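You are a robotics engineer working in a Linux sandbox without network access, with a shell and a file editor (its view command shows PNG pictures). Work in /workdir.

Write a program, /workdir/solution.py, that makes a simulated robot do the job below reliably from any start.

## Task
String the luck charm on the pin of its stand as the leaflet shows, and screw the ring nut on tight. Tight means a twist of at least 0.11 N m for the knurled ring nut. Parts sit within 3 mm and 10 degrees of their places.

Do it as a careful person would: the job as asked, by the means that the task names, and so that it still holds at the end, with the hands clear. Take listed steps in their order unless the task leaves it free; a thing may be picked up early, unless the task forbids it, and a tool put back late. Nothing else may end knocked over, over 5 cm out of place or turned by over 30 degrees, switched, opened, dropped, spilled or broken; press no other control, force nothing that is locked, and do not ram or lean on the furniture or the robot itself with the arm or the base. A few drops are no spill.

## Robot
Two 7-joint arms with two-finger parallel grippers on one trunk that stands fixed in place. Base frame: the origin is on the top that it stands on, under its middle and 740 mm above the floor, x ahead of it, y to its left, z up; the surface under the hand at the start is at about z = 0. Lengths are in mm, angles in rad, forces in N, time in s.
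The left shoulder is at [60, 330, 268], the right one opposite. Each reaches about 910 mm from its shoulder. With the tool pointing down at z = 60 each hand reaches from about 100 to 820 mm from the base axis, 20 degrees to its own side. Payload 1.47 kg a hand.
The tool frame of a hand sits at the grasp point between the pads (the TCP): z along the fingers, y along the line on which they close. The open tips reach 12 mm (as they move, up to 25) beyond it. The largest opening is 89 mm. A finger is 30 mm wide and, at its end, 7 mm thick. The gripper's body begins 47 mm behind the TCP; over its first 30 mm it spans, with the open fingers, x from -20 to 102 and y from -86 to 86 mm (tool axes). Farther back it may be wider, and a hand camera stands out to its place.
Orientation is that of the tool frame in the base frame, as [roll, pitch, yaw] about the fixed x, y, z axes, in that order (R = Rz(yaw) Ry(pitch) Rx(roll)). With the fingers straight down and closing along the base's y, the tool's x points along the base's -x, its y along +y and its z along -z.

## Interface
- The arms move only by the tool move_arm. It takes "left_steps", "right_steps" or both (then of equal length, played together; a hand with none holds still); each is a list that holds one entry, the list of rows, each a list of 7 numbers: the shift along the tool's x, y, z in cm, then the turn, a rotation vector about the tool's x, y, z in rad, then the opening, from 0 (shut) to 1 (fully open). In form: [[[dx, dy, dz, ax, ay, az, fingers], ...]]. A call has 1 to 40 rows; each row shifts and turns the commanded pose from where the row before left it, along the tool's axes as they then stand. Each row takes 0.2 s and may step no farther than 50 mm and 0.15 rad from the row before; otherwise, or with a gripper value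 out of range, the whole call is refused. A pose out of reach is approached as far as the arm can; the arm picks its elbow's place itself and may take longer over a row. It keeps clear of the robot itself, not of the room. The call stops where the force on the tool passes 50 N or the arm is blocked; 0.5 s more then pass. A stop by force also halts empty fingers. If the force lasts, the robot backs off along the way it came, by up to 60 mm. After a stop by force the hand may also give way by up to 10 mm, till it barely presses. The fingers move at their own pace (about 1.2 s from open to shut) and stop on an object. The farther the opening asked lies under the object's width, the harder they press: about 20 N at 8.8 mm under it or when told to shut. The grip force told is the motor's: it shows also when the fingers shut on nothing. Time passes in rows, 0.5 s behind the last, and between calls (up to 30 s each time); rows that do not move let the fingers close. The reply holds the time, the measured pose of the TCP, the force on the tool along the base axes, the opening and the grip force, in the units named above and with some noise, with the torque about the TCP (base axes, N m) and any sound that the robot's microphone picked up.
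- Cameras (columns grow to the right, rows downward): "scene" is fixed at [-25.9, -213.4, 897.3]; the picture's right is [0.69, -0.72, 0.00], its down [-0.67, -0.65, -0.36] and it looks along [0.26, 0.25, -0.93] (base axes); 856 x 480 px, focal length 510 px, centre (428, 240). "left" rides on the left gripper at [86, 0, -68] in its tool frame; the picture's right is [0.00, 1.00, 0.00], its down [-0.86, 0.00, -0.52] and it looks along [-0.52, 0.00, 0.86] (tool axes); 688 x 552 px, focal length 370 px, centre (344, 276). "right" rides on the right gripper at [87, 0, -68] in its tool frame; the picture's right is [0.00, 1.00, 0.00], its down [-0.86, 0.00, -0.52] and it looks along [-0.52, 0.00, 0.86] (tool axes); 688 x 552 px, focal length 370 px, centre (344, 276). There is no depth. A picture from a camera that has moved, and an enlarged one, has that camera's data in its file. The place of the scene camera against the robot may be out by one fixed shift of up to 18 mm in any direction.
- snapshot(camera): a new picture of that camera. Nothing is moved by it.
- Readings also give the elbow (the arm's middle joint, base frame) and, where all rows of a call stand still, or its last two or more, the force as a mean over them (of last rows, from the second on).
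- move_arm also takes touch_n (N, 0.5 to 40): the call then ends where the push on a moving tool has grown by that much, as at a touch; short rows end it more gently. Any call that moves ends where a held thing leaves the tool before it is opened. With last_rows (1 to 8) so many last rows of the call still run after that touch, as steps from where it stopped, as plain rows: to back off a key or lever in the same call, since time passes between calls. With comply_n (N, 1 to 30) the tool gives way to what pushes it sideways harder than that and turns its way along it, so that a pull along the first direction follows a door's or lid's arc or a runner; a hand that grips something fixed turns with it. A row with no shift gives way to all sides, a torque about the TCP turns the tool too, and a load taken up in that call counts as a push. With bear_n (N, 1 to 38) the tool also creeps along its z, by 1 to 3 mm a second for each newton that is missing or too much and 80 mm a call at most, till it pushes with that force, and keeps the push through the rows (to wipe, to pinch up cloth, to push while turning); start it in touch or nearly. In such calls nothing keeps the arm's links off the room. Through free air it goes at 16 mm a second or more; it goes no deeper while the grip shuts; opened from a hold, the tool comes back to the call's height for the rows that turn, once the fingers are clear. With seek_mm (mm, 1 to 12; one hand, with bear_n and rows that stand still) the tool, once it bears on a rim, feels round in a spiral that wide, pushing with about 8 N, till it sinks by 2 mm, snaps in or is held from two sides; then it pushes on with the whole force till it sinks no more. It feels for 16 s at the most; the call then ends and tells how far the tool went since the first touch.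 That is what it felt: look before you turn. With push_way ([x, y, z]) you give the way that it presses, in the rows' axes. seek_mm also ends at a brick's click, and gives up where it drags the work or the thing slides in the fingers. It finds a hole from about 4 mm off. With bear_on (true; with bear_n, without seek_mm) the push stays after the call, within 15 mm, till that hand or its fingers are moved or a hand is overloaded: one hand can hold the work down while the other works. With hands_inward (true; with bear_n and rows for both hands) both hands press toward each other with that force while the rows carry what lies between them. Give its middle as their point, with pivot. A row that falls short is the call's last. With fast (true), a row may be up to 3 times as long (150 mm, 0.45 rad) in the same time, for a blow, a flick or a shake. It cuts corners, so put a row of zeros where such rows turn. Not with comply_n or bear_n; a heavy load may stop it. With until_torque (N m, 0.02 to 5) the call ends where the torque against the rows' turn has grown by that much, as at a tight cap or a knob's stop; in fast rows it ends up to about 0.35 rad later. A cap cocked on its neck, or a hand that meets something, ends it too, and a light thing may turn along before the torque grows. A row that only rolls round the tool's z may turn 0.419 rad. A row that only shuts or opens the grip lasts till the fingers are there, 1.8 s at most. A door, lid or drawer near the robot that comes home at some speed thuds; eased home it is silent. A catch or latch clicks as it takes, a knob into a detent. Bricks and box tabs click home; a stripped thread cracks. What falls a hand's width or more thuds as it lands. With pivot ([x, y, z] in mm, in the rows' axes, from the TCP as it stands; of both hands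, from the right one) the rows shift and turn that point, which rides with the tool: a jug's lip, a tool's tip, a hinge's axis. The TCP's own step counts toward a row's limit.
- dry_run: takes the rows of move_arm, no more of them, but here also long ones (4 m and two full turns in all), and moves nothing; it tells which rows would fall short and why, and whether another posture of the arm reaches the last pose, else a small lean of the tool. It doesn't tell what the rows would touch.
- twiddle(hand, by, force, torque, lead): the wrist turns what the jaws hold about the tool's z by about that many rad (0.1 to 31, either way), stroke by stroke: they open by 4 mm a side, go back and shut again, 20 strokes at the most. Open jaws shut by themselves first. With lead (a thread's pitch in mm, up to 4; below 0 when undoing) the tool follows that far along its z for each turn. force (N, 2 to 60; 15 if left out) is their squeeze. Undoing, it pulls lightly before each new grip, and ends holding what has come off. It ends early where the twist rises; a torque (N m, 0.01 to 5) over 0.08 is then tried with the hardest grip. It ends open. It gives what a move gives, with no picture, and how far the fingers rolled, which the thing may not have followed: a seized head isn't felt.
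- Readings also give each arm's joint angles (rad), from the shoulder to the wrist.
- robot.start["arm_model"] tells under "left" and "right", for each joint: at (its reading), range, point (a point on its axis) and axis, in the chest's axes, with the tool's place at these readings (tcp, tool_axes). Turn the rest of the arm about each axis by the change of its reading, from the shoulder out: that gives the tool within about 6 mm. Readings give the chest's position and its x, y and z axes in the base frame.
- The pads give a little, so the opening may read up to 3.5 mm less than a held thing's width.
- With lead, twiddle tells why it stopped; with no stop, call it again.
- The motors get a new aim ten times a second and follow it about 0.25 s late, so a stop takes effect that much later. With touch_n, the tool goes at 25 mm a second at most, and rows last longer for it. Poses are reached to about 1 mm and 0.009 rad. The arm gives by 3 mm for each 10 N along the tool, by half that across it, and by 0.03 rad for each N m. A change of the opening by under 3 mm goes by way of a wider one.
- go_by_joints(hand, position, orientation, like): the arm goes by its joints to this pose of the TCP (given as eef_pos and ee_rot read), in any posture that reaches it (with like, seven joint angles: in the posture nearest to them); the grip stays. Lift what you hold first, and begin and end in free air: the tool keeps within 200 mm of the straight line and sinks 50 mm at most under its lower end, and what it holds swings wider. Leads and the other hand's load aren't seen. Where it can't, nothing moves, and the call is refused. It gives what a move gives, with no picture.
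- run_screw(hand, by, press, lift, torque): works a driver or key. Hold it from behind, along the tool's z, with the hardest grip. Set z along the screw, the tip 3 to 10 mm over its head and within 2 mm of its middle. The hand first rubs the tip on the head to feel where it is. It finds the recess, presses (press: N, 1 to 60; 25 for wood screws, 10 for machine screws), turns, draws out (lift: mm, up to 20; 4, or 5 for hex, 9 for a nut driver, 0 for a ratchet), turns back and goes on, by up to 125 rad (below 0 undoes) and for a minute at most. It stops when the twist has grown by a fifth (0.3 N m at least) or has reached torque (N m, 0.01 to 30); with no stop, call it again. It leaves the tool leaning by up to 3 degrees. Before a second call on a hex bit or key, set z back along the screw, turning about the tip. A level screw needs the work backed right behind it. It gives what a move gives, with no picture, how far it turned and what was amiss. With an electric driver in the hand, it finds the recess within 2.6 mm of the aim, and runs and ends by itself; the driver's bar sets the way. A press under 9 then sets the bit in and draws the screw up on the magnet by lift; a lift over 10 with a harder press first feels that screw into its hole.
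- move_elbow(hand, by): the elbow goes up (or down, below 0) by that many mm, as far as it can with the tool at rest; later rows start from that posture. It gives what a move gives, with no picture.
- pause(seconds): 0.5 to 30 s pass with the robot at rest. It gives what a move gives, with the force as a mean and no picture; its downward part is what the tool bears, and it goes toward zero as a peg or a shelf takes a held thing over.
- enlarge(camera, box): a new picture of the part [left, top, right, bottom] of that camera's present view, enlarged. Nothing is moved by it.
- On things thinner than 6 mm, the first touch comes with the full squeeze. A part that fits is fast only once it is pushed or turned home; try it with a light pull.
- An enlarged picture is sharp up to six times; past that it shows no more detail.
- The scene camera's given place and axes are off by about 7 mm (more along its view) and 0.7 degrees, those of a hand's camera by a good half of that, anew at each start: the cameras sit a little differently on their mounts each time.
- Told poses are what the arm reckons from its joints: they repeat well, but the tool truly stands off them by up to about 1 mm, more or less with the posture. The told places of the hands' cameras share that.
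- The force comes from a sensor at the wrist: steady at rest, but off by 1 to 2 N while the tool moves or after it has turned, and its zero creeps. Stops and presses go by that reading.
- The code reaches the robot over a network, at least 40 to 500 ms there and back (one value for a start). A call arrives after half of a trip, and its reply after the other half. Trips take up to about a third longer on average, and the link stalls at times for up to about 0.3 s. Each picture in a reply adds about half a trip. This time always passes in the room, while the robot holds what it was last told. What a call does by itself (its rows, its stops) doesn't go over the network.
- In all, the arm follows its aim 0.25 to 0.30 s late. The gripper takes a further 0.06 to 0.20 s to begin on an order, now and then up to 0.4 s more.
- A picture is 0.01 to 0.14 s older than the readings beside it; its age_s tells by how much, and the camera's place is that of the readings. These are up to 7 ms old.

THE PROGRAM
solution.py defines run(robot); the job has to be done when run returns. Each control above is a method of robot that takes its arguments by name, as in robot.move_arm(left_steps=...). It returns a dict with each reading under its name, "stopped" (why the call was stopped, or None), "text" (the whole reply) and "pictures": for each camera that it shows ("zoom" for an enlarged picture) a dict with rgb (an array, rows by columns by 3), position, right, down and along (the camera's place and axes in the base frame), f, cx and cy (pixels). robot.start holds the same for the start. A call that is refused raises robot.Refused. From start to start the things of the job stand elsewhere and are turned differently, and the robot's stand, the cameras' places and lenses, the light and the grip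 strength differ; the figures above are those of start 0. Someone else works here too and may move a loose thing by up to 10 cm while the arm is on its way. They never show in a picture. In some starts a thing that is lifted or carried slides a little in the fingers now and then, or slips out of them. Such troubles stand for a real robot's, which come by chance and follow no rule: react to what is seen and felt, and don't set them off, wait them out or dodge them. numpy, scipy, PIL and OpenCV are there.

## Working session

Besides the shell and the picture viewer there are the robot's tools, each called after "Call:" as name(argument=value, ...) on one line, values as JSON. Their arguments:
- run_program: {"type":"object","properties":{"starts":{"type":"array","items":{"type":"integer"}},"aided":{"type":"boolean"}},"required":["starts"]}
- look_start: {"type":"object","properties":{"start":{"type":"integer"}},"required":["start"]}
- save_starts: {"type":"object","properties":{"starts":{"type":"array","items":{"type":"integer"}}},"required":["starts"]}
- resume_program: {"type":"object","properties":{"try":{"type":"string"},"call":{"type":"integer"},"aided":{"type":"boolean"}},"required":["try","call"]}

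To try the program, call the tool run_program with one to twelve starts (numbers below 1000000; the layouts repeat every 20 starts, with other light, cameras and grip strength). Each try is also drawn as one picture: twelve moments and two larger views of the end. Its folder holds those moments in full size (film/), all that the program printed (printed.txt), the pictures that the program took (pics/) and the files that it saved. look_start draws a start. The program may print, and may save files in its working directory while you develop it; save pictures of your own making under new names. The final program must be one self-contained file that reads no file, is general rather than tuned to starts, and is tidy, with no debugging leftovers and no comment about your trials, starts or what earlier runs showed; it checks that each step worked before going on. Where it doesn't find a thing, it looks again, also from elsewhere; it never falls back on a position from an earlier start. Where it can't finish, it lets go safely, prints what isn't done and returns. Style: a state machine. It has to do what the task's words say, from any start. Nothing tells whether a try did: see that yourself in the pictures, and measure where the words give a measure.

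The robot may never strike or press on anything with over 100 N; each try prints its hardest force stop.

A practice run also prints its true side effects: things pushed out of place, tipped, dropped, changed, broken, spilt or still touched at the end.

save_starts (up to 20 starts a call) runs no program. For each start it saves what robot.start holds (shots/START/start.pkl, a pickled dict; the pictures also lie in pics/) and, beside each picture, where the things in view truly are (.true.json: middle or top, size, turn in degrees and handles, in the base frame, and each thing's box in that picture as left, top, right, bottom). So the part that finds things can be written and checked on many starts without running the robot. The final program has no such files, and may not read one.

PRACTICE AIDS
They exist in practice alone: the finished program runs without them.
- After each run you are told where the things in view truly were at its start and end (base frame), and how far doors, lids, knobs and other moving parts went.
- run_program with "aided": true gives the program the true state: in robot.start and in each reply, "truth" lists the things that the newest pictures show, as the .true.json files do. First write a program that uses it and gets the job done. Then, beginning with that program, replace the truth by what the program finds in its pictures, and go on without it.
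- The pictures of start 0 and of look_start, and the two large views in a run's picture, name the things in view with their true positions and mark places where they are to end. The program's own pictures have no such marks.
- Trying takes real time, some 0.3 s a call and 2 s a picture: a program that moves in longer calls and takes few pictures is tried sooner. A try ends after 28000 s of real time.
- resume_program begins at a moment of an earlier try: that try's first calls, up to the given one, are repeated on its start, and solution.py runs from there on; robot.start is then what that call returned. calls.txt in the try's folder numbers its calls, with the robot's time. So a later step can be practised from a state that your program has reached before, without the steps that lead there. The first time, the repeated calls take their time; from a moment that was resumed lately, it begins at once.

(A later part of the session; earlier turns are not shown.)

```bash
cd /workdir && cat src/d_scene.py
```

```text
# ------------------------------------------------------------------------------ the table in plan

CELL = 2.0
PLAN = np.stack(np.meshgrid(np.arange(-40.0, 760.0, CELL), np.arange(-680.0, 680.0, CELL), 0.0,
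                            indexing="ij"), -1)[:, :, 0]
IN_REACH = (PLAN[..., 0] > 40.0) & (PLAN[..., 0] < 700.0) & (abs(PLAN[..., 1]) < 520.0)

BOARD_SIZE = (140.0, 200.0, 8.0)
STAND_SIZE = (132.0, 132.0, 20.0)
LEAFLET_SIZE = (193.0, 420.0, 265.0)
LEAFLET_FACE = np.array([-0.89, 0.0, 0.456])    # the normal of the page, which leans back
PEG_Z = 18.0                                    # where a disc lies on its peg
COLLAR_Z = 118.0                                # where the first part lies on the pin
PIN_Z = 212.0


@dataclass
class Block:
    """An upright box on the table, with its front cut to a slope if `face` is given."""
    pose: Pose
    size: tuple
    face: np.ndarray = None

    def level_gap(self, points):
        return (abs(self.pose.inverse().apply(points)[..., :2]) - np.divide(self.size[:2], 2)).max(-1)

    def gap(self, points):
        gap = np.maximum(self.level_gap(points), points[..., 2] - self.size[2])
        if self.face is not None:
            gap = np.maximum(gap, (self.pose.inverse().apply(points) + [self.size[0] / 2, 0, 0]) @ self.face)
        return gap


@dataclass
class Column:
    """An upright cylinder on the table; `top` is the middle of its upper face."""
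    top: np.ndarray
    radius: float

    def gap(self, points):
        x, y, z = np.moveaxis(points - self.top, -1, 0)
        return np.maximum(np.hypot(x, y) - self.radius, z)


@dataclass(eq=False)
class Part:
    """A loose thing on the table."""
    shape: Shape
    pose: Pose
    views: tuple = ()       # the last close looks at it

    @property
    def top(self):
        return self.pose.place + (self.shape.top if self.pose.axis[2] > 0.5 else self.shape.width / 2) * UP

    def gap(self, points):
        return Column(self.top, self.shape.width / 2).gap(points)


def at_rest(shape, pose, floor):
    """The part as it comes to rest on that floor, when it is let go in that pose."""
    if abs(pose.axis[2]) > 0.8 or shape in DISCS:
        return Part(shape, Pose(at_height(pose.place, floor + shape.foot), np.eye(3)))
    return Part(shape, Pose(at_height(pose.place, floor + shape.width / 2), swing(UP, at_height(pose.axis, 0.0))))


def standing_over(floor, obstacles):
    return [obstacle for obstacle in obstacles if not (isinstance(obstacle, Block) and obstacle.size[2] <= floor)]


def ring_mean(plan, inner, outer):
    """For each cell, the mean of the plan between these distances from it."""
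    along = np.arange(-np.ceil(outer / CELL), np.ceil(outer / CELL) + 1) * CELL
    distance = np.hypot(*np.meshgrid(along, along))
    ring = (inner <= distance) & (distance <= outer)
    return cv2.filter2D(plan, -1, ring / ring.sum())


def find_block(plan, size, degrees, what):
    """The pose of the rectangle of that size which stands out most in the plan, at one of these turns."""
    inner = np.round(np.array(size[1::-1]) / CELL / 2 - 0.5).astype(int) * 2 + 1
    outer = inner + 8
    side = max(plan.shape)
    layers = np.dstack([plan, IN_REACH.astype(np.float32)])
    best = (0.4, None)
    for degree in degrees:
        to_plan = cv2.getRotationMatrix2D((side / 2, side / 2), float(degree), 1.0)
        to_plan[:, 2] += (np.array(plan.shape[::-1]) - side) / 2
        turned, in_reach = cv2.split(cv2.warpAffine(layers, to_plan, (side, side), borderMode=cv2.BORDER_REPLICATE,
                                                    flags=cv2.INTER_LINEAR | cv2.WARP_INVERSE_MAP))
        core, whole = (cv2.boxFilter(turned, -1, box.tolist(), normalize=False) for box in (inner, outer))
        contrast = core / inner.prod() - (whole - core) / (outer.prod() - inner.prod())
        _, score, _, spot = cv2.minMaxLoc(in_reach * contrast)
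        if score > best[0]:
            column, row = to_plan @ [*spot, 1.0]
            best = (score, Pose(PLAN[0, 0] + CELL * np.array([row, column, 0.0]), turn(np.radians(degree) * UP)))
    if best[1] is None:
        raise Trouble(f"the {what} is not to be seen")
    DEBUG(what, best[0], best[1].place, np.degrees(turn_vector(best[1].axes)[2]))
    return best[1]


class Scene:
    """Where things stand on the table, as the survey pictures show it."""

    def __init__(self, views, shapes, bare_pegs):
        self.views = views
        self.bare_pegs = bare_pegs
        self.hidden = [view.fingers for view in views]
        ground = ramp(self.plan("mat", 0.0), 0.08, 0.2)
        covered = 1.0 - ground
        dark = covered * self.plan("slate", STAND_SIZE[2])
        self.stand = Block(self.turn_to_post(find_block(dark, STAND_SIZE, range(-45, 45, 2), "stand")), STAND_SIZE)
        covered[self.stand.level_gap(PLAN) < 2.0] = 0.0
        self.platforms = [self.stand]
        for _ in range(2):
            board = Block(find_block(covered, BOARD_SIZE, np.arange(-90, 90, 1.5), "board"), BOARD_SIZE)
            covered[board.level_gap(PLAN) < 2.0] = 0.0
            self.platforms.append(board)
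        self.leaflet = Block(find_block(covered, LEAFLET_SIZE, range(-30, 31), "leaflet"), LEAFLET_SIZE, LEAFLET_FACE)
        self.side_wall = PLAN[0, np.argmax(ground[110:220].mean(0) > 0.5), 1] - 15.0    # just right of the mat
        self.clearings = PLAN[::15, ::15][(IN_REACH & (ring_mean(ground, 0.0, 50.0) > 0.98))[::15, ::15]]
        relief = np.max([platform.size[2] * (platform.level_gap(PLAN) < 0.0) for platform in self.platforms], axis=0)
        charm = [lathe((11.0, 28.0), (11.0, COLLAR_Z)), lathe((26.0, 90.0), (22.0, PIN_Z + 30.0))]
        self.hidden = [view.fingers | view.cover(map(self.stand.pose.apply, charm)) for view in views]
        self.parts = self.find_parts(shapes, relief, ring_mean(np.maximum(ground, relief > 0.0), 0.0, 30.0) > 0.35)

    def plan(self, paint, z):
        """For each cell at that height: how much it looks like the material, in the mean of the views."""
        total, count = np.zeros((2, *PLAN.shape[:2]), np.float32)
        for view, hidden in zip(self.views, self.hidden):
            like = view.sample(np.where(hidden, np.nan, view.likeness(paint)), PLAN + z * UP, np.nan)
            x, y, down = np.moveaxis(view.pose.place - PLAN, -1, 0)
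            seen = np.isfinite(like) & (np.hypot(x, y) < 1.5 * down)
            total[seen] += like[seen]
            count += seen
        return total / np.maximum(count, 2.0)

    def turn_to_post(self, base):
        """The pose of the stand's square base, turned so that its y points to the dark post."""
        def darkness(pose):
            post = pose.apply([[0.0, 48.0, z] for z in range(25, 100, 5)])
            return np.nanmean([view.sample(np.where(view.fingers, np.nan, view.darkness), post, np.nan)
                               for view in self.views])

        return max((Pose(base.place, base.axes @ turn(i * np.pi / 2 * UP)) for i in range(4)), key=darkness)

    def find_parts(self, shapes, relief, on_table):
        """The best round patch of colour for each of the shapes, the large ones first."""
        plans, parts = {}, []
        for shape in sorted(shapes, key=lambda shape: -shape.width):
            if shape.paint not in plans:
                plans[shape.paint] = self.plan(shape.paint, relief[..., None] + 8.0)
            plan, radius = plans[shape.paint], shape.width / 2
            score = on_table * (ring_mean(plan, 3.0, radius - 2.0) - ring_mean(plan, radius + 5.0, radius + 11.0))
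            best = np.unravel_index(np.argmax(score), score.shape)
            DEBUG(shape.name, score[best], PLAN[best])
            if score[best] > (0.65 if shape is COIN else 0.3):
                parts.append(Part(shape, Pose(PLAN[best], np.eye(3))))
                plan[np.linalg.norm(PLAN - PLAN[best], axis=-1) < radius + 3.0] = 0.0
        alike = sorted((part for part in parts if part.shape in (NUT, AMBER)), key=self.brightness)
        with_nut = len(alike) == 2 or all(self.brightness(part) < 1.22 for part in alike)
        for part, shape in zip(alike, (NUT, AMBER) if with_nut else (AMBER,)):
            part.shape = shape
        return [self.resting(part.shape, part.pose) for part in parts]

    def resting(self, shape, pose):
        """The part as it is expected to rest under that pose: a disc on a board has a peg, one at its edge slants."""
        floor = self.floor(pose.place)
        if shape in DISCS and floor == BOARD_SIZE[2]:
            floor = PEG_Z
        elif shape in DISCS:
            floor += 0.6 * (self.floor(pose.place, 14.0) - floor)
        return at_rest(shape, pose, floor)

    def brightness(self, part):
        """How light the darker spots of a yellow part are: amber glows, while brass mirrors the room."""
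        z = self.floor(part.pose.place) + 9.0
        points = np.concatenate([circle(radius, z) for radius in (5.0, 7.0)]) + part.pose.place
        values = [view.sample(view.hsv, points)[view.sample(view.likeness("brass"), points) > 0.5, 2] / view.mat_value
                  for view in self.views]
        DEBUG("brightness", part.pose.place, np.percentile(np.concatenate(values), [10, 25, 50, 90]))
        return np.percentile(np.concatenate(values), 25)

    def parts_of(self, shape):
        return [part for part in self.parts if part.shape is shape]

    def floor(self, place, within=3.0):
        """The height of the highest surface so near that place."""
        return max([0.0] + [platform.size[2] for platform in self.platforms if platform.level_gap(place) < within])

    def settle(self, shape, pose, view):
        """The pose, moved along the line of sight till the shape rests on a surface, if there is one near."""
        lowest = min(pose.apply(shape.solids[0])[:, 2].min(), pose.place[2] - shape.foot * abs(pose.axis[2]))
        floors = [self.floor(pose.place, within) for within in (-5.0, 5.0)]
        floor = min(floors + [PEG_Z] * (shape in DISCS), key=lambda floor: abs(floor - lowest))
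        if (lowest - floor) / np.linalg.norm(pose.place - view.pose.place) > 0.03:
            return pose
        return Pose(view.on_plane(view.project(pose.place), (pose.place[2] - lowest + floor) * UP), pose.axes)

    def odds(self, part, pose):
        """How believable that pose of the part is: a slanting one needs something to lean on."""
        if not 0.4 < pose.axis[2] < 0.995:
            return 1.0 if pose.axis[2] > 0.4 else 0.95
        downhill = 0.4 * part.shape.width * unit(at_height(pose.axis, 0.0))
        floor = self.floor(pose.place + downhill, -3.0)
        gaps = [prop.gap(at_height(pose.place - downhill, floor)) for prop in standing_over(floor, self.obstacles(part))]
        return 0.88 if min(gaps) < 0.3 * part.shape.width else 0.55

    def ledges(self):
        """Places where a disc comes to lie aslant on the edge of a board."""
        x, y = np.divide(BOARD_SIZE[:2], 2) + 10.0
        rim = [*product((-x, x), range(-80, 81, 20), [0.0]), *product(range(-50, 51, 20), (-y, y), [0.0])]
        return np.concatenate([board.pose.apply(rim) for board in self.platforms if board is not self.stand])

    def walls(self):
        """The leaflet, the wall behind it and the wall at the side."""
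        behind = self.leaflet.pose.shifted(310.0 * self.leaflet.pose.axes[:, 0])
        beside = Pose(np.array([0.0, self.side_wall - 200.0, 0.0]), np.eye(3))
        return [self.leaflet, Block(behind, (400, 3000, 1000)), Block(beside, (3000, 400, 1000))]

    def obstacles(self, without=None):
        """Everything that a hand has to keep clear of, except the table and the arms."""
        stand = self.stand.pose
        return [*self.walls(), *self.platforms, *self.bare_pegs, *(part for part in self.parts if part is not without),
                Block(stand.shifted(23.0 * stand.axes[:, 1]), (22.0, 74.0, COLLAR_Z)),      # post and bracket
                Column(stand.apply([19.0, 0.0, COLLAR_Z]), 9.0),                            # thumbscrew
                Column(stand.apply(PIN_Z * UP), 20.0),                                      # charm
                Column(110.0 * UP, 72.0), Column(900.0 * UP, 40.0)]                         # camera mast
```

```bash
cd /workdir && cat src/e_arm.py src/f_grasp.py
```

```text
# ------------------------------------------------------------------------------------------- arms

FULL_OPENING = 88.7
FINGER_END = 25.0       # how far the nearly shut tips reach beyond the TCP
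TRAVEL_Z = 305.0        # clear of pin and leaflet, with the wrist below the shelf on the wall


def above(pose):
    return Pose(at_height(pose.place, TRAVEL_Z), pose.axes)


class Linkage:
    """The kinematics of one arm, from the robot's own model of it."""

    def __init__(self, start, name):
        model = start["arm_model"][name]
        chest = Pose(np.array(start["chest position"], float), np.transpose(start["chest axes"]))
        self.rest = np.array(model["at"])
        self.limits = np.transpose(model["range"]) + np.outer([1, -1], [0.2, 0.2, 0.2, 0.04, 0.2, 0.2, 0.2])
        self.points = chest.apply(model["point"])
        self.axes = unit(np.array(model["axis"]) @ chest.axes.T)
        self.tool = chest @ Pose(np.array(model["tcp"]), np.transpose(model["tool_axes"]))
        self.shoulder = self.points[0]
        self.side = np.sign(self.shoulder[1])
        self.side_wall = -np.inf

    def bearing(self, place):
        return np.arctan2(place[1] - self.shoulder[1], place[0] - self.shoulder[0])

    def forward(self, joints):
        """The pose of the tool and the places of the joints."""
        motion, places = Pose(np.zeros(3), np.eye(3)), []
        for point, rotation in zip(self.points, turn(self.axes * (joints - self.rest)[:, None])):
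            places.append(motion.apply(point))
            motion = motion @ Pose(point - rotation @ point, rotation)
        return motion @ self.tool, np.array(places)

    def solve(self, goal, tuck=0.1):
        """Joint angles for that pose with the elbow up, or None if it is out of reach.
        `tuck` weighs against an elbow that stands out to the side, where a wall may be."""
        def misses(joints):
            tool, places = self.forward(joints)
            outward = self.side * (places[2:4, 1] - self.shoulder[1])
            return np.concatenate([tool.place - goal.place, 300.0 * turn_vector(tool.axes @ goal.axes.T),
                                   tuck * np.maximum(outward - 35.0, 0.0), [3.0 * joints[2]]])

        bearing = self.bearing(goal.place)
        roll = self.side * (yaw_of(goal.axes) - bearing) % (2 * np.pi)
        seed = [-self.side * bearing, -0.2, 0.0, 2.2, 0.0, 1.0, roll - np.pi]
        found = least_squares(misses, seed, ftol=1e-3, x_scale=0.1, max_nfev=80)
        within = np.all((self.limits[0] < found.x) & (found.x < self.limits[1]))
        return found.x if within and np.linalg.norm(found.fun[:6]) < 2.0 else None

    def reaches(self, goal):
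        """Whether the tool gets to that pose and the one above it, with the arm off the wall at the side."""
        postures = (self.solve(pose, tuck) for pose, tuck in ((goal, 0.0), (above(goal), 0.1)))
        return all(joints is not None and self.forward(joints)[1][:, 1].min() > self.side_wall + 95.0
                   for joints in postures)


class Arm:
    """One arm with its gripper and camera."""

    def __init__(self, robot, name):
        self.robot, self.name = robot, name
        self.linkage = Linkage(robot.start, name)
        self.side = self.linkage.side
        self.read(robot.start)
        self.opening = FULL_OPENING
        self.perch = above(self.tool)       # where it has last come down from
        self.camera = Camera()
        self.lens = self._view(robot.start["pictures"][name])

    def read(self, reply):
        def reading(key):
            return np.array(reply[f"{self.name}_{key}"], float)

        self.tool = Pose(reading("eef_pos"), Rotation.from_euler("xyz", reading("ee_rot")).as_matrix())
        self.aim = self.tool.place
        self.width = float(reading("width"))
        self.force = reading("ft_force")
        self.torque = reading("wrist_torque")
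        self.joints = reading("joint angles")
        return reply["stopped"]

    def pose_at(self, place, roll, pitch=0.0):
        """A pose with the last joint `roll` away from its stop: 0 to 2 pi."""
        return Pose(np.array(place, float), tool_axes(self.linkage.bearing(place) + self.side * roll, pitch))

    # Pictures

    def look(self):
        return self._view(self.robot.snapshot(camera=self.name)["pictures"][self.name])

    def look_closely(self, points, margin):
        """An enlarged picture that shows the points with so many mm around them."""
        points = (self.lens.tool @ self.tool.inverse()).apply(np.atleast_2d(points))
        pixels = self.lens.project(points)
        size = np.array(self.lens.rgb.shape[1::-1], float)
        wanted = np.ptp(pixels, axis=0) + 2 * margin * self.lens.scale(points.mean(0))
        half = size * np.clip(max(wanted / size), 1 / 6, 1.0) / 2
        middle = np.clip((pixels.min(0) + pixels.max(0)) / 2, half, size - half)
        box = [int(round(edge)) for edge in (*(middle - half), *(middle + half))]
        return self._view(self.robot.enlarge(camera=self.name, box=box)["pictures"]["zoom"])

    def _view(self, picture):
        return View(picture, self.camera, self.tool, self.width)

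    # Motion

    def rows(self, goal, step):
        """Rows for move_arm that go straight to the goal, so many mm at a time."""
        shift, spin = goal.place - self.aim, turn_vector(self.tool.axes.T @ goal.axes)
        count = max(1, int(np.ceil(max(np.linalg.norm(shift) / step, np.linalg.norm(spin) / 0.1))))
        rows = [[*(shift @ self.tool.axes @ turn(spin * i / count) / count / 10), *(spin / count),
                 self.opening / FULL_OPENING] for i in range(count)]
        return np.array(rows).tolist()

    def still(self):
        return [[0.0] * 6 + [self.opening / FULL_OPENING]]

    def play(self, rows, **options):
        """Runs the rows; returns why they were stopped, or None."""
        for first in range(0, len(rows), 40):
            steps = {f"{self.name}_steps": [rows[first:first + 40]]}
            stopped = self.read(self.robot.move_arm(**steps, **options))
            if stopped:
                return stopped
        return None

    def move(self, goal, step=25.0, **options):
        """Goes straight through free air, and checks that it has arrived."""
        self.check_arrival(goal, self.play(self.rows(goal, step) + self.still(), **options))
        self.aim = self.aim + np.clip(goal.place - self.aim, -1.0, 1.0) / 2     # the tool scatters about its aim

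    def check_arrival(self, goal, stopped):
        if stopped:
            raise Trouble(f"the {self.name} arm was {stopped}")
        miss = self.tool.inverse() @ goal
        if np.linalg.norm(miss.place) > 8.0 or np.linalg.norm(turn_vector(miss.axes)) > 0.06:
            raise Trouble(f"the {self.name} arm fell short of its aim")

    def feel(self, goal, newtons, step):
        """Goes gently toward the goal; tells whether it has met something.  A first touch is tried once more."""
        force, way = self.force, unit(goal.place - self.tool.place + 1e-6)
        for _ in range(2):
            if not self.play(self.rows(goal, step) + self.still(), touch_n=newtons):
                return min(0.0, force @ way) - self.force @ way > 0.7 * newtons
        return True

    def creep(self, goal):
        """Goes where free air is expected, but an obstacle might be."""
        met = self.feel(goal, 7.0, 25.0)
        self.check_arrival(goal, "stopped by something in its way" if met else None)

    def can_go(self, goal):
        """Asks the robot whether the arm can go straight there without meeting the robot itself."""
        return "every row is in reach" in self._dry_run(goal)

    def can_reach(self, goal):
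        """Whether the arm can take up that pose at all, and the pose above it."""
        return self.linkage.reaches(goal) and "no clear posture" not in self._dry_run(goal)

    def _dry_run(self, goal):
        return self.robot.dry_run(**{f"{self.name}_steps": [self.rows(goal, 40.0)]})["text"]

    def grip(self, opening):
        self.opening = float(np.clip(opening, 0.0, FULL_OPENING))
        self.play(self.still())

    def rise(self):
        """Goes straight to travelling height; where the robot's own body bars that, back to where it came from."""
        if abs(self.tool.place[2] - TRAVEL_Z) > 10.0:
            stopped = self.play(self.rows(above(self.tool), 25.0) + self.still())
            self.check_arrival(self.tool, stopped)
        if abs(self.tool.place[2] - TRAVEL_Z) > 10.0:
            self.creep(self.perch)

    def travel(self, goal):
        """Goes at travelling height to the pose above the goal; in two legs where one would arch too much."""
        self.rise()
        joints = self.linkage.solve(above(goal))
        if joints is None:
            raise Trouble(f"the {self.name} arm cannot reach {goal.place.round()}")
        middle = (self.joints + joints) / 2
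        halfway = self.linkage.forward(middle)[0]
        if abs(halfway.place[2] - TRAVEL_Z) > 20.0:
            self._go_by_joints(above(halfway), middle)
        self._go_by_joints(above(goal), joints)
        self.perch = self.tool

    def get_over(self, goal):
        """Travels to above the goal, if it can; tells whether it is there and can go down."""
        if self.can_reach(goal):
            with suppress(self.robot.Refused):
                self.travel(goal)
                return self.can_go(goal)
        return False

    def _go_by_joints(self, goal, joints):
        reply = self.robot.go_by_joints(hand=self.name, position=goal.place.tolist(), like=joints.tolist(),
                                        orientation=Rotation.from_matrix(goal.axes).as_euler("xyz").tolist())
        self.check_arrival(goal, self.read(reply))


# --------------------------------------------------------------------------------- grasp planning

SLACK = 11.0        # how much wider than a part the fingers open
SQUEEZE = 10.0      # how much narrower than a part they are told to shut


def lattice(*spans):
    axes = [np.linspace(low, high, int(abs(high - low) / 10.0) + 2) for low, high in spans]
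    return np.stack(np.meshgrid(*axes), -1).reshape(-1, 3)


@lru_cache(maxsize=None)
def hand_points(opening):
    """Points that fill the hand, in the tool frame, and the room that each should have around it."""
    inner = opening / 2
    finger = np.concatenate([lattice((-15, 15), (inner, inner + 7), (5, FINGER_END)),
                             lattice((-15, 15), (inner, inner + 15), (-18, 0)),
                             lattice((-18, 18), (inner, inner + 40), (-47, -25))])
    points = np.concatenate([finger, finger * [1, -1, 1],
                             lattice((-25, 25), (-inner - 42, inner + 42), (-47, -65)),     # body
                             lattice((-38, 38), (-52, 52), (-70, -75)),
                             lattice((-58, -35), (-28, 28), (-78, -120)),                   # cable box
                             lattice((72, 112), (-20, 20), (-54, -100)),                    # camera
                             lattice((35, 95), (-15, 15), (-98, -125)),                     # its strut
                             *(circle(42.0, z, 10) for z in range(-90, -280, -25))])        # wrist
    return points, np.interp(points[:, 2], [-70.0, FINGER_END], [16.0, 5.0])


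def roominess(tool, hand, obstacles):
    """How much of the room that it should have the hand gets at its tightest spot; 0 or less if it hits."""
    points = tool.apply(hand[0])
    gaps = np.min([points[:, 2] + 4.0] + [obstacle.gap(points) for obstacle in obstacles], axis=0)
    return min(1.0, (gaps / hand[1]).min())


def righting_pitch(hole):
    """The pitch of the hand that best stands a part up on the table, if its hole points so in the tool frame."""
    return np.clip(np.arctan2(hole[0], -hole[2]), -0.55, 0.9) if abs(hole[1]) < 0.7 else 0.0


@dataclass(eq=False)
class Grasp:
    """A way to take a part."""
    part: Part
    arm: Arm
    axes: np.ndarray    # of the tool
    offset: float       # how far along the tool's x the part sits
    floor: float        # the height that the fingertips stay above

    @property
    def by_ends(self):
        """Whether a lying bead is taken by its flat ends."""
        return self.part.shape.bore is not None and abs(self.axes[:, 1] @ self.part.pose.axis) > 0.7

    @property
    def span(self):
        """How wide the part is between the fingers."""
        return 2 * self.part.shape.foot if self.by_ends else self.part.shape.width

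    @property
    def opening(self):
        return self.span + (SLACK if self.depth > 1.0 else SLACK / 2)

    @property
    def depth(self):
        """How far the tips get past the middle of the part, as the floor lets their lower corner go."""
        rise, _, drop = self.axes[2]
        spare = self.part.pose.place[2] - self.floor - 1.8 - (15.0 * abs(rise) + self.offset * rise)
        return min(spare / -drop, 9.0, self.part.shape.foot + 6.0)

    @property
    def tool(self):
        return Pose(self.part.pose.place - self.axes @ [self.offset, 0.0, FINGER_END - self.depth], self.axes)

    def awkwardness(self):
        """A cost for slanting and off-centre holds, for reaching across, and for a poor hold."""
        place = self.part.pose.place
        roll = self.arm.side * (yaw_of(self.axes) - self.arm.linkage.bearing(place)) % (2 * np.pi)
        across = max(0.0, 30.0 - self.arm.side * place[1])
        return (abs(self.axes[2, 0]) + abs(self.offset / 12.0) ** 3 + (across / 150.0) ** 2 + 0.02 * abs(roll - 2.0)
                + self.weakness())

    def weakness(self):
        """A cost for a shallow hold, and for one in which the hole does not lie along the fingers."""
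        hole = self.axes.T @ self.part.pose.axis
        hole = -hole if hole[2] > 0.0 and self.part.shape is not NUT else hole
        askew = np.hypot(hole[0], hole[2]) if self.by_ends else abs(hole[1])
        if askew > 0.6 or self.depth < -0.5 - 0.4 * self.part.shape.foot:
            return np.inf
        lean = np.arctan2(np.hypot(hole[0], hole[1]), -hole[2])
        unrighted = max(0.0, lean - abs(righting_pitch(hole)) - 0.3)
        return lean + lean ** 2 + 1.5 * unrighted + 2.0 * askew + 6.0 * askew ** 2 + 0.2 * max(0.0, 6.0 - self.depth)

    def crowding(self, obstacles):
        """A cost for lack of room, and for fingertips that would shut across the edge of the floor."""
        room = roominess(self.tool, hand_points(self.opening), standing_over(self.floor, obstacles))
        tips = self.tool.apply([[0.0, side * self.opening / 2, FINGER_END] for side in (-1, 1)])
        edge = self.depth < 3.0 and any(block.level_gap(tips).max() > -3.0 for block in obstacles
                                        if isinstance(block, Block) and block.size[2] == self.floor)
        return 3.0 * (1.0 - room) ** 2 + 2.0 * edge if room > 0.0 else np.inf

    def resembles(self, other):
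        return (self.arm is other.arm and level_distance(self.part.pose.place, other.part.pose.place) < 15.0
                and np.trace(self.axes.T @ other.axes) > 2.8)


class Touch(Grasp):
    """A way to set the shut fingertips on a part, so as to draw it along: the last resort."""
    opening = 6.0

    @property
    def tool(self):
        spot = self.part.top - self.offset * unit(at_height(self.axes[:, 0], 0.0))
        return Pose(spot - self.axes @ [-15.0 * np.sign(round(self.axes[2, 0], 3)), 0.0, FINGER_END], self.axes)

    def weakness(self):
        if self.part.shape in DISCS:
            return 4.0
        return np.inf if self.offset and abs(self.axes[2, 0]) > 0.01 else 8.5


class Glance(Grasp):
    """No hold at all, but a place from which to see better how a part lies."""

    @property
    def tool(self):
        return Pose(self.part.pose.place + 70.0 * UP, self.axes)

    def weakness(self):
        return np.inf if self.offset else 11.5


def surroundings(part, scene, arms, within=280.0):
    """The obstacles near the part."""
    obstacles = scene.obstacles(without=part)
    for arm, (z, radius) in product(arms, ((15.0, 64.0), (340.0, 50.0))):
        obstacles.append(Column(at_height(arm.linkage.shoulder, z), radius))
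    return [obstacle for obstacle in obstacles if obstacle.gap(part.pose.place) < within]


def plan_grasps(part, scene, arms, failed=(), dearest=14.0, pitches=np.arange(-6, 11) / 10):
    """Yields grasps that have room and are in reach, the best first; those like a failed one come later."""
    around = surroundings(part, scene, arms)
    floors = {min(scene.floor(part.pose.place, within), part.pose.place[2]) for within in (-15.0, 0.0, 45.0)}
    queue = []
    for turn_number, (arm, yaw, pitch) in enumerate(product(arms, np.arange(0, 360, 7.5), pitches)):
        axes = tool_axes(np.radians(yaw), pitch)
        for kind, offset, floor in product((Grasp, Touch, Glance), (-10, -7, -4, 0, 4, 7, 10), floors):
            grasp = kind(part, arm, axes, offset, floor)
            if grasp.weakness() < dearest:
                cost = grasp.awkwardness() + sum(map(grasp.resembles, failed))
                queue.append((cost, len(queue), False, (turn_number, kind), grasp))
    heapq.heapify(queue)
    tried = set()
    while queue and queue[0][0] < dearest:
        cost, number, complete, family, grasp = heapq.heappop(queue)
        if family in tried:
            continue
        if not complete:
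            heapq.heappush(queue, (cost + grasp.crowding(around), number, True, family, grasp))
            continue
        tried.add(family)
        if grasp.arm.linkage.reaches(grasp.tool):
            yield grasp


def plan_haul(touch, scene, arms):
    """The shortest free way along which the touched part can be drawn to where it is easy to take."""
    part, hand = touch.part, hand_points(touch.opening)
    start, radius = part.pose.place, part.shape.width / 2
    around = standing_over(scene.floor(start, 0.0), surroundings(part, scene, arms, 400.0))
    gaps = np.minimum([obstacle.gap(start) - 1.0 for obstacle in around], radius)
    for distance, direction in product(range(30, 181, 15), circle(1.0, count=24)):
        ways = np.outer(np.linspace(5.0, distance, distance // 8), direction)
        floor = scene.floor(start + ways[-1], radius)
        goal = at_rest(part.shape, part.pose.shifted(ways[-1]), floor)
        if (floor == scene.floor(goal.pose.place, -radius) and floor < start[2]
                and all(obstacle.gap(start + ways).min() >= gap for obstacle, gap in zip(around, gaps))
                and all(roominess(touch.tool.shifted(way), hand, around) > 0.0 for way in ways)
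                and any(plan_grasps(goal, scene, arms, dearest=2.0 if goal.pose.axis[2] > 0.5 else 6.0, pitches=[0.0]))
                and touch.arm.can_reach(touch.tool.shifted(ways[-1]))):
            return ways[-1]
    raise Trouble("there is no way to draw it out")
```

```bash
cd /workdir && cat src/g_job.py
```

```text
# ---------------------------------------------------------------------------------------- the job

# Where a hand takes its survey pictures: x, y toward its own side, roll of the last joint, pitch.
SURVEY_STATIONS = ((300, 330, 0.7, 0.3), (300, 130, 0.7, 0.0), (280, 30, 1.0, 0.5),
                   (320, 120, 2.4, 0.5), (350, 230, 3.6, 0.4), (300, 330, 4.9, 0.5))
MORE_STATIONS = ((380, 330, 5.7, 0.1), (380, 330, 4.2, 0.2), (380, 300, 2.6, 0.3),
                 (380, 40, 2.6, 0.5), (200, 110, 2.8, 0.5), (190, 120, 1.0, 0.5))
# Where the hole is tried, about the measured tip of the pin: along the tool's x and y.
PROBES = ((0, 0), (-0.9, 0), (0.9, 0), (0, 0.9), (0, -0.9), (-2.0, 0), (2.0, 0))
TILTS = [Pose(np.zeros(3), turn(0.14 * way)) for way in circle(1.0, count=4)]
SLIDES = [Pose(by * UP, np.eye(3)) for by in (-1.3, 1.3)]
NOTHING_HELD = Pose(50.0 * UP, FINGERS_DOWN)    # stands in for a part when the empty hand goes to the pin
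THREAD_LENGTH = 10.0    # how far the nut goes down over the tip of the pin
THREAD_PITCH = 0.7
# The twist (N m) for each bout of turning: safely above the 0.11 asked for, and less where a weak grip slips.
TWISTS = (0.155, 0.155, 0.155, 0.14, 0.125)
PATIENCE = 12           # how many setbacks one part may meet with
MOST_LEAN = 0.62        # between a hole and the fingers, at the pin


class State(Enum):
    SURVEY = auto()
    APPROACH = auto()
    PICK = auto()
    DRAW_OUT = auto()
    FIND_PIN = auto()
    THREAD = auto()
    INSPECT = auto()
    TIGHTEN = auto()
    RECOVER = auto()
    PUT_DOWN = auto()
    GIVE_UP = auto()
    WITHDRAW = auto()
    DONE = auto()


class Job:
    """The state machine: each state is a method that returns the next state or raises Trouble."""

    def __init__(self, robot):
        self.robot = robot
        self.arms = [Arm(robot, "right"), Arm(robot, "left")]
        self.arm = self.arms[0]     # the arm at work
        self.fetchers = self.arms   # the arms that can take a part to the pin
        self.scene = None
        self.bare_pegs = []
        self.finished = 0           # how many parts are known to be in their places
        self.setbacks = 0           # of the present part
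        self.grasp = None
        self.failed_grasps = []
        self.held = NOTHING_HELD    # the pose of the part in the tool frame
        self.offered = False        # whether the part has been over the pin, and so may be on it
        self.pin = None             # the tip of the pin, as the arm at work has measured it
        self.yaw = 0.0              # of the hand at the pin
        self.bouts = 0              # of turning, since the nut was put on

    def run(self):
        state = State.SURVEY
        while state is not State.DONE:
            DEBUG("STATE", state.name, self.shape.name)
            self.robot.tag = state.name + " " + self.shape.name
            try:
                state = getattr(self, state.name.lower())()
            except (Trouble, self.robot.Refused) as trouble:
                print(f"Setback with the {self.shape.name} in {state.name}: {trouble}")
                state = {State.GIVE_UP: State.WITHDRAW, State.WITHDRAW: State.DONE}.get(state, State.RECOVER)
            if state in (State.RECOVER, State.PUT_DOWN):
                self.setbacks += 1
                state = state if self.setbacks <= PATIENCE else State.GIVE_UP
        if self.wanted:
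            print("Not done: " + ", ".join(shape.name for shape in self.wanted) + ". The ring nut is not tight.")
        else:
            print("The luck charm is strung, and the ring nut is tight.")

    @property
    def wanted(self):
        return LEAFLET_ORDER[self.finished:]

    @property
    def shape(self):
        """The kind of part whose turn it is."""
        return self.wanted[0] if self.wanted else NUT

    @property
    def seat(self):
        """How far under the tip of the pin the foot of that part belongs."""
        if self.shape is NUT:
            return THREAD_LENGTH
        return PIN_Z - COLLAR_Z - sum(shape.foot + shape.top for shape in LEAFLET_ORDER[:self.finished])

    @property
    def holding(self):
        return self.held is not NOTHING_HELD and -6.5 < self.arm.width - self.grasp.span < 4.0

    @property
    def held_poorly(self):
        """Whether the part slants too much for the pin, or is a coin that the pads have only by their very ends."""
        return (angle_between(self.held.axis, -UP) > MOST_LEAN
                or self.holding and self.shape is COIN and self.grasp.depth < 1.0)

    # States

    def survey(self):
        """Both hands look over the table, and from more places if a part is missing."""
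        views = []
        for stations in (SURVEY_STATIONS, MORE_STATIONS):
            for arm in self.arms:
                views += self.look_around(arm, stations)
            try:
                for arm in self.arms:
                    arm.camera.calibrate([view for view in views if view.camera is arm.camera])
                self.scene = Scene(views, self.wanted + (AMBER, ONYX), self.bare_pegs)
            except Trouble:
                if stations is MORE_STATIONS:
                    raise
                continue
            for arm in self.arms:
                arm.linkage.side_wall = self.scene.side_wall
            if self.holding:
                return State.FIND_PIN
            if len(self.scene.parts_of(self.shape)) == self.wanted.count(self.shape):
                self.offered = False
                break
        return State.FIND_PIN if self.offered else State.APPROACH

    def approach(self):
        """The open hand goes to just above the next part and measures it, until its grasp suits what it sees."""
        parts = self.scene.parts_of(self.shape)
        if not parts:
            raise Trouble("it is nowhere to be seen")
        part = min(parts, key=lambda part: self.scene.stand.gap(part.pose.place))
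        around = surroundings(part, self.scene, self.arms)
        for tolerance in (0.3, 0.6, 1.2):
            self.grasp = grasp = self.go_over(part)
            expected = grasp.awkwardness() + grasp.crowding(around)
            DEBUG("grasp", type(grasp).__name__[0] + grasp.arm.name, part.pose.place, yaw_of(grasp.axes), np.arcsin(grasp.axes[2, 0]), grasp.offset, grasp.floor, grasp.depth, expected)
            self.arm.move(grasp.tool.shifted((PIN_Z + 35.0 - grasp.tool.place[2]) * UP))
            for height in (160.0, 50.0):
                self.arm.creep(grasp.tool.shifted(height * UP))
                self.measure_loose(part)
            suits = grasp.awkwardness() + grasp.crowding(around) < expected + tolerance
            if suits and not isinstance(grasp, Glance) and self.arm.can_go(grasp.tool):
                return State.DRAW_OUT if isinstance(grasp, Touch) else State.PICK
        raise Trouble("no grasp suits it")

    def pick(self):
        """The fingers go down round the part, shut and lift it."""
        arm, part, tool = self.arm, self.grasp.part, self.grasp.tool
        arm.move(tool.shifted(44.0 * UP))
        arm.creep(tool.shifted(7.0 * UP))
        arm.feel(tool.shifted(-5.0 * UP) if self.grasp.depth < 3.0 else tool, 4.0, 1.2)
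        if self.grasp.depth < 1.0 and part.shape is COIN:
            arm.play(arm.still() * 8, bear_n=12.0)      # else the pads hardly reach down to its rim
        arm.look_closely(part.pose.place, part.shape.width / 2 + 14.0)  # DEBUG
        arm.grip(self.grasp.span - SQUEEZE)
        if not -4.5 < arm.width - self.grasp.span < 1.8:
            raise Trouble(f"the fingers have shut to {arm.width:.0f} mm")
        self.held = arm.tool.inverse() @ part.pose
        if self.held.axis[2] > 0.0 and part.shape is not NUT:
            self.held = self.held @ Pose(np.zeros(3), FINGERS_DOWN)
        DEBUG("expected", self.held.place, self.held.axis)
        self.scene.parts.remove(part)
        if abs(part.pose.place[2] - part.shape.foot - PEG_Z) < 0.5:
            self.bare_pegs.append(Column(at_height(part.pose.place, PEG_Z + 4.0), 7.0))
        arm.move(arm.tool.shifted(25.0 * UP), step=4.0)
        if not self.grasp.by_ends:
            self.measure_held()
        return State.FIND_PIN

    def draw_out(self):
        """The shut fingertips press on a part that lies too tightly to be taken, and draw it into the open."""
        arm, part, tool = self.arm, self.grasp.part, self.grasp.tool
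        way = plan_haul(self.grasp, self.scene, self.fetchers)
        DEBUG("HAUL", part.pose.place, way)
        arm.creep(tool.shifted(10.0 * UP))
        arm.feel(tool.shifted(-8.0 * UP), 4.0, 1.2)
        arm.move(arm.tool.shifted(-3.0 * UP), step=1.0)
        arm.play(arm.rows(arm.tool.shifted(way), 4.0), touch_n=15.0)
        arm.move(arm.tool.shifted(20.0 * UP), step=5.0)
        raise Trouble("it had to be drawn into the open first")

    def find_pin(self):
        """The hand goes to the stand and takes pictures of the pin, until two from different sides agree."""
        if self.held_poorly:
            return State.PUT_DOWN
        arm = self.work_with(self.arm)
        self.pin = at_height(self.scene.stand.pose.place, PIN_Z if self.pin is None else self.pin[2])
        stations = self.plan_pin_stations()
        if stations is None:
            self.fetchers = [other for other in self.arms if other is not arm]
            raise Trouble(f"the {arm.name} hand has no room at the pin")
        self.fetchers = self.fetchers if arm in self.fetchers else self.arms
        capped = self.shape is NUT and not self.holding
        self.offered = True
        arm.travel(stations[0])
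        sightings = []
        for station in stations:
            arm.move(station)
            view, target = self.sight_part_on_pin() if capped else self.sight_tip()
            if target is None:
                continue
            for origin, other in sightings:
                if np.linalg.norm(origin - view.pose.place) > 50.0:
                    point, miss = meeting_point([origin, view.pose.place], [other, target])
                    DEBUG("PIN", point, miss)
                    if miss < 0.5 and abs(point[2] - PIN_Z) < 6.0:
                        self.pin = at_height(point, self.pin[2]) if capped else point
                        return State.THREAD if self.holding else State.INSPECT
            sightings.append((view.pose.place, target))
        raise Trouble("the pin is not where it was")

    def thread(self):
        """The hole feels for the pin; then the part goes down it and is let go."""
        arm, shape = self.arm, self.shape
        self.bouts = 0
        arm.move(self.over_pin(22.0))
        for probe in PROBES:
            self.measure_held()
            aside = tool_axes(self.yaw) @ [*probe, 0.0]
            for height in (10.0, 3.0):
                arm.move(self.over_pin(height).shifted(aside), step=4.0)
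            arm.feel(self.over_pin(-7.0).shifted(aside), 4.5, 0.6)
            depth = self.over_pin(0.0).place[2] - arm.tool.place[2]
            DEBUG("depth", depth)
            if depth > 4.5:
                break
            arm.move(arm.tool.shifted(14.0 * UP), step=5.0)
        else:
            raise Trouble("it does not go on the pin")
        tips = arm.tool.apply([[side, 0.0, FINGER_END] for side in (-15.0, 15.0)])[:, 2].min() - self.pin[2]
        palm = (arm.tool.inverse().apply(self.pin)[2] + 42.0) / -arm.tool.axes[2, 2]
        way = min(self.seat - depth, self.seat + tips - 2.0, palm)
        if way > 1.0 and shape is not NUT:
            arm.feel(arm.tool.shifted(-way * UP), 5.0, 2.5)
        self.let_go()
        return State.INSPECT

    def inspect(self):
        """A look at whether the part is on the pin and down in its place; if it hangs, it is pressed down."""
        arm = self.arm
        for _ in range(3):
            height = self.height_over_seat()
            if self.shape is NUT:
                return State.TIGHTEN
            if height < 4.5:
                self.finish_part()
                return State.APPROACH
            arm.opening = 11.0
            arm.move(self.upright_at_pin(40.0))
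            arm.feel(self.upright_at_pin(max(-40.0, FINGER_END + 2 * self.shape.foot - self.seat)), 4.0, 2.5)
            arm.move(self.upright_at_pin(40.0))
            self.let_go()
        raise Trouble("it hangs on the pin above its place")

    def tighten(self):
        """The fingers turn the nut down its thread until the twist is high enough."""
        arm = self.arm
        arm.move(self.upright_at_pin(60.0))
        for twist in TWISTS[self.bouts:] or TWISTS[-1:]:
            self.bouts += 1
            arm.creep(self.upright_at_pin(18.0))
            stopped = arm.read(self.robot.twiddle(hand=arm.name, by=14.0, torque=twist, lead=THREAD_PITCH))
            if stopped:
                break
        if "rose to the torque" not in (stopped or ""):
            raise Trouble(f"it has not come tight ({stopped or 'it turns freely'})")
        if self.height_over_seat() > 2.0:
            arm.creep(self.upright_at_pin(18.0))
            arm.read(self.robot.twiddle(hand=arm.name, by=-3.0, torque=2 * TWISTS[0]))
            raise Trouble("it has jammed above its seat")
        self.finish_part()
        return State.WITHDRAW

    def recover(self):
        """Things come to rest, and the hand backs away for a fresh look."""
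        self.arm.read(self.robot.pause(seconds=2.0))
        again = self.grasp in self.failed_grasps
        if self.grasp is not None and not again:
            self.failed_grasps.append(self.grasp)
        if not self.holding:
            self.let_go()
        self.arm.rise()
        return State.PUT_DOWN if self.holding and again else State.SURVEY

    def put_down(self):
        """The part goes to a clear spot of the table, where it can be taken anew."""
        arm = self.work_with(self.arm)
        tool = next((tool for tool in self.plan_rests() if self.skim_to(tool) or arm.get_over(tool)), None)
        if tool is None:
            raise Trouble("there is no place to put it down")
        arm.creep(tool.shifted(25.0 * UP))
        arm.feel(tool.shifted(-15.0 * UP), 4.0, 1.5)
        self.scene.parts.append(self.scene.resting(self.shape, arm.tool @ self.held))
        self.let_go()
        self.offered = False
        return State.APPROACH

    def give_up(self):
        if self.holding:
            self.put_down()
        self.let_go()
        return State.WITHDRAW

    def withdraw(self):
        self.park(self.work_with(self.arm))
        return State.DONE

    # Small steps

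    def let_go(self):
        self.arm.grip(self.shape.width + SLACK)
        self.held = NOTHING_HELD

    def finish_part(self):
        self.finished += 1
        self.setbacks, self.grasp, self.failed_grasps, self.offered = 0, None, [], False

    def park(self, arm):
        y = max(arm.side * 540.0, self.scene.side_wall + 175.0) if self.scene else arm.linkage.shoulder[1]
        spot = arm.pose_at([300.0, y, TRAVEL_Z], 0.7)
        if np.linalg.norm(arm.tool.place - spot.place) > 10.0:
            arm.travel(spot)

    def work_with(self, arm):
        """Gets the other arm out of the way."""
        self.park(next(other for other in self.arms if other is not arm))
        return arm

    def go_over(self, part):
        """A hand goes to above the best grasp that the robot's own body leaves free; returns that grasp."""
        for grasp in plan_grasps(part, self.scene, self.fetchers, self.failed_grasps):
            self.arm = arm = self.work_with(grasp.arm)
            arm.opening = grasp.opening
            if arm.get_over(grasp.tool):
                return grasp
        raise Trouble("no hand can get at it")

    def skim_to(self, goal):
        """The hand goes low over the table to above the goal, if that way is free; tells whether it is there."""
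        arm, hand, obstacles = self.arm, hand_points(self.shape.width + SLACK), self.scene.obstacles()
        for lift in (0.0, 35.0, 70.0):
            first, last = arm.tool.shifted(lift * UP), goal.shifted((25.0 + lift) * UP)
            if all(roominess(first.toward(last, share), hand, obstacles) > 0.7 for share in np.linspace(0.0, 1.0, 30)):
                arm.move(first, step=8.0)
                if arm.can_go(last):
                    arm.move(last, step=8.0, touch_n=7.0)
                    return True
                break
        return False

    # Planning

    def over_pin(self, height):
        """The pose of the tool at which the held part stands upright, so high over the tip of the pin."""
        axes = tool_axes(self.yaw) @ swing(self.held.axis, -UP)
        return Pose(self.pin + (height + self.shape.foot) * UP - axes @ self.held.place, axes)

    def upright_at_pin(self, height):
        return Pose(self.pin + height * UP, tool_axes(yaw_of(self.arm.tool.axes)))

    def plan_pin_stations(self):
        """Chooses a yaw at which the hand has room at the pin, a new one after each setback.  Returns poses
        beside the pin from which the camera sees its tip clear of what is strung, or None."""
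        arm, hand = self.arm, hand_points(50.0)
        liked = (np.clip(np.pi + arm.joints[6], 1.2, 5.1) + 1.7 * self.setbacks) % (2 * np.pi)
        rolls = sorted(np.arange(0.55, 5.8, 0.4), key=lambda roll: abs(roll - liked))
        for (first, last), roll in product(((1.0, -1.0), (1.6, 0.0), (-1.6, 0.0)), rolls):
            self.yaw = arm.linkage.bearing(self.pin) + arm.side * roll
            over = self.over_pin(22.0)
            across = (50.0 + 60.0 * max(0.0, over.axes[2, 0])) * over.axes[:, 1]
            stations = [over.shifted(at_height((first + share * (last - first)) * across, lift))
                        for share, lift in ((0.0, 0.0), (1.0, 0.0), (0.85, 8.0), (0.15, 8.0))]
            if all(roominess(tool, hand, self.scene.walls()) >= 1.0 and arm.can_reach(tool)
                   for tool in (self.over_pin(-min(70.0, self.seat)), *stations[:2])):
                return stations
        return None

    def plan_rests(self):
        """Yields poses of the tool that stand the held part up where a good grasp awaits it, the nearest first."""
        arm, shape, hand = self.arm, self.shape, hand_points(self.shape.width + SLACK)
        pitch = righting_pitch(self.held.axis)
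        z = -(np.concatenate([hand[0], self.held.apply(shape.solids[0])]) @ tool_axes(0.0, pitch)[2]).min()
        spots = sorted(self.scene.ledges() if shape is COIN else self.scene.clearings,
                       key=lambda spot: level_distance(spot, arm.tool.place))
        for spot, swivel in product(spots[:90:2], (0.0, 0.8, -0.8, 1.6, -1.6, 2.6, -2.6)):
            axes = tool_axes(yaw_of(arm.tool.axes) + swivel, pitch)
            tool = Pose(at_height(spot - axes @ self.held.place, z + self.scene.floor(spot, 20.0)), axes)
            part = self.scene.resting(shape, tool @ self.held)
            dearest = 1.5 if part.pose.axis[2] > 0.5 else 3.2
            if (roominess(tool.shifted(5.0 * UP), hand, surroundings(part, self.scene, self.arms)) > 0.7
                    and arm.linkage.reaches(tool)
                    and any(plan_grasps(part, self.scene, self.fetchers, dearest=dearest, pitches=(-0.6, 0.0, 0.9)))):
                yield tool
        yield self.grasp.tool

    # Looking

    def look_around(self, arm, stations):
        views = []
        self.work_with(arm)
        for x, y, roll, pitch in stations:
            arm.travel(arm.pose_at([x, arm.side * y, TRAVEL_Z], roll, pitch))
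            views.append(arm.look())
        return views

    def measure_loose(self, part):
        """Takes a close look at the part, and finds the pose that best suits this look and the last ones."""
        shape, poses = part.shape, []
        view = self.arm.look_closely(part.pose.place + 4.0 * UP, max(shape.width / 2, shape.top) + 24.0)
        part.views = (*part.views[-2:], view)
        for attitudes in [resting_attitudes(shape, tilt) for tilt in shape.tilts] + [[part.pose.axes]]:
            give = 0.15 if attitudes[0][2, 2] < 0.999 else 0.001
            guesses = [Pose(part.pose.place, axes) for axes in attitudes]
            match = best_fit(shape, guesses, view, 18.0, (3.0, 3.0, 3.0, give, give, 0.3))
            DEBUG("seen", match.pose.place, match.pose.axis, match.sure, match.weight())
            if match.sure > 0.25:
                poses.append(self.scene.settle(shape, match.pose, view))
        if not poses:
            raise Trouble("it is not where it was")
        part.pose = max(poses, key=lambda pose: self.scene.odds(part, pose) * sum(
            best_fit(shape, [pose], seen, 3.0, (2.0, 2.0, 2.0, 0.02, 0.02, 0.02)).weight() for seen in part.views))

    def measure_held(self):
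        """Finds how the part sits in the fingers; where it has shifted much, by a wider search."""
        arm, shape = self.arm, self.shape
        if not self.holding:
            raise Trouble("it has slipped out of the fingers")
        guess, leeway = arm.tool @ self.held, (3.0, 3.0, 3.0, 0.05, 0.1, 0.3)
        view = arm.look_closely(guess.apply([[0, 0, -shape.foot], [0, 0, shape.top]]), shape.width / 2 + 7.0)
        match = best_fit(shape, [guess], view, 7.0, leeway, arm.tool.axes, TILTS)
        if match.sure < 0.6:
            guesses = [Pose(guess.place, turn(angle * arm.tool.axes[:, 1]) @ guess.axes @ spin)
                       for angle, spin in product(np.arange(-1.2, 1.3, 0.3), resting_attitudes(shape, 0.0))]
            wider = best_fit(shape, guesses, view, 12.0, leeway, arm.tool.axes, TILTS)
            match = wider if wider.weight() > 1.1 * match.weight() else match
        held = arm.tool.inverse() @ match.pose
        DEBUG("held", held.place, held.axis, match.sure)
        if match.sure < 0.28 or abs(held.place[1]) > 3.0:
            raise Trouble("it is not to be seen between the fingers")
        self.held = held

    def sight_tip(self):
        """A picture of the pin, and a point on the ray to its tip or None."""
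        view = self.arm.look_closely(self.pin - 4.0 * UP, 16.0)
        match = best_fit(PIN_TIP, [Pose(self.pin, np.eye(3))], view, 9.0,
                         (2.0, 2.0, 0.1, 0.003, 0.003, 0.003), view.pose.axes, SLIDES)
        DEBUG("pin", match.pose.place, match.sure)
        return view, match.pose.place if match.sure > 0.6 else None

    def sight_part_on_pin(self):
        """A picture of the pin, and the place of the present part on it or None."""
        shape = self.shape
        places = [self.pin + (shape.foot - depth) * UP for depth in np.arange(self.seat, 0.0, -7.0)]
        view = self.arm.look_closely([places[0], self.pin + shape.top * UP], shape.width / 2 + 8.0)
        guesses = [Pose(place, axes) for place, axes in product(places, resting_attitudes(shape, 0.0))]
        match = best_fit(shape, guesses, view, 5.0, (2.0, 2.0, 3.0, 0.02, 0.02, 0.3))
        DEBUG("on pin", match.pose.place - places[0], match.pose.axis, match.sure)
        return view, match.pose.place if match.sure > (0.25 if shape.bore else 0.4) else None

    def height_over_seat(self):
        """The open hand rises and sees how far above its place on the pin the part is."""
        self.arm.move(Pose(at_height(self.arm.tool.place, self.pin[2] + 60.0), self.arm.tool.axes))
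        view, target = self.sight_part_on_pin()
        if target is not None:
            point, miss = meeting_point([view.pose.place, self.pin], [target, self.pin + UP])
            DEBUG("HEIGHT", min(point[2], target[2]) - self.shape.foot + self.seat - self.pin[2], miss)
            if miss < 1.5:
                return min(point[2], target[2]) - self.shape.foot + self.seat - self.pin[2]
        raise Trouble("it is not to be seen on the pin")


def run(robot):
    Job(robot).run()
```

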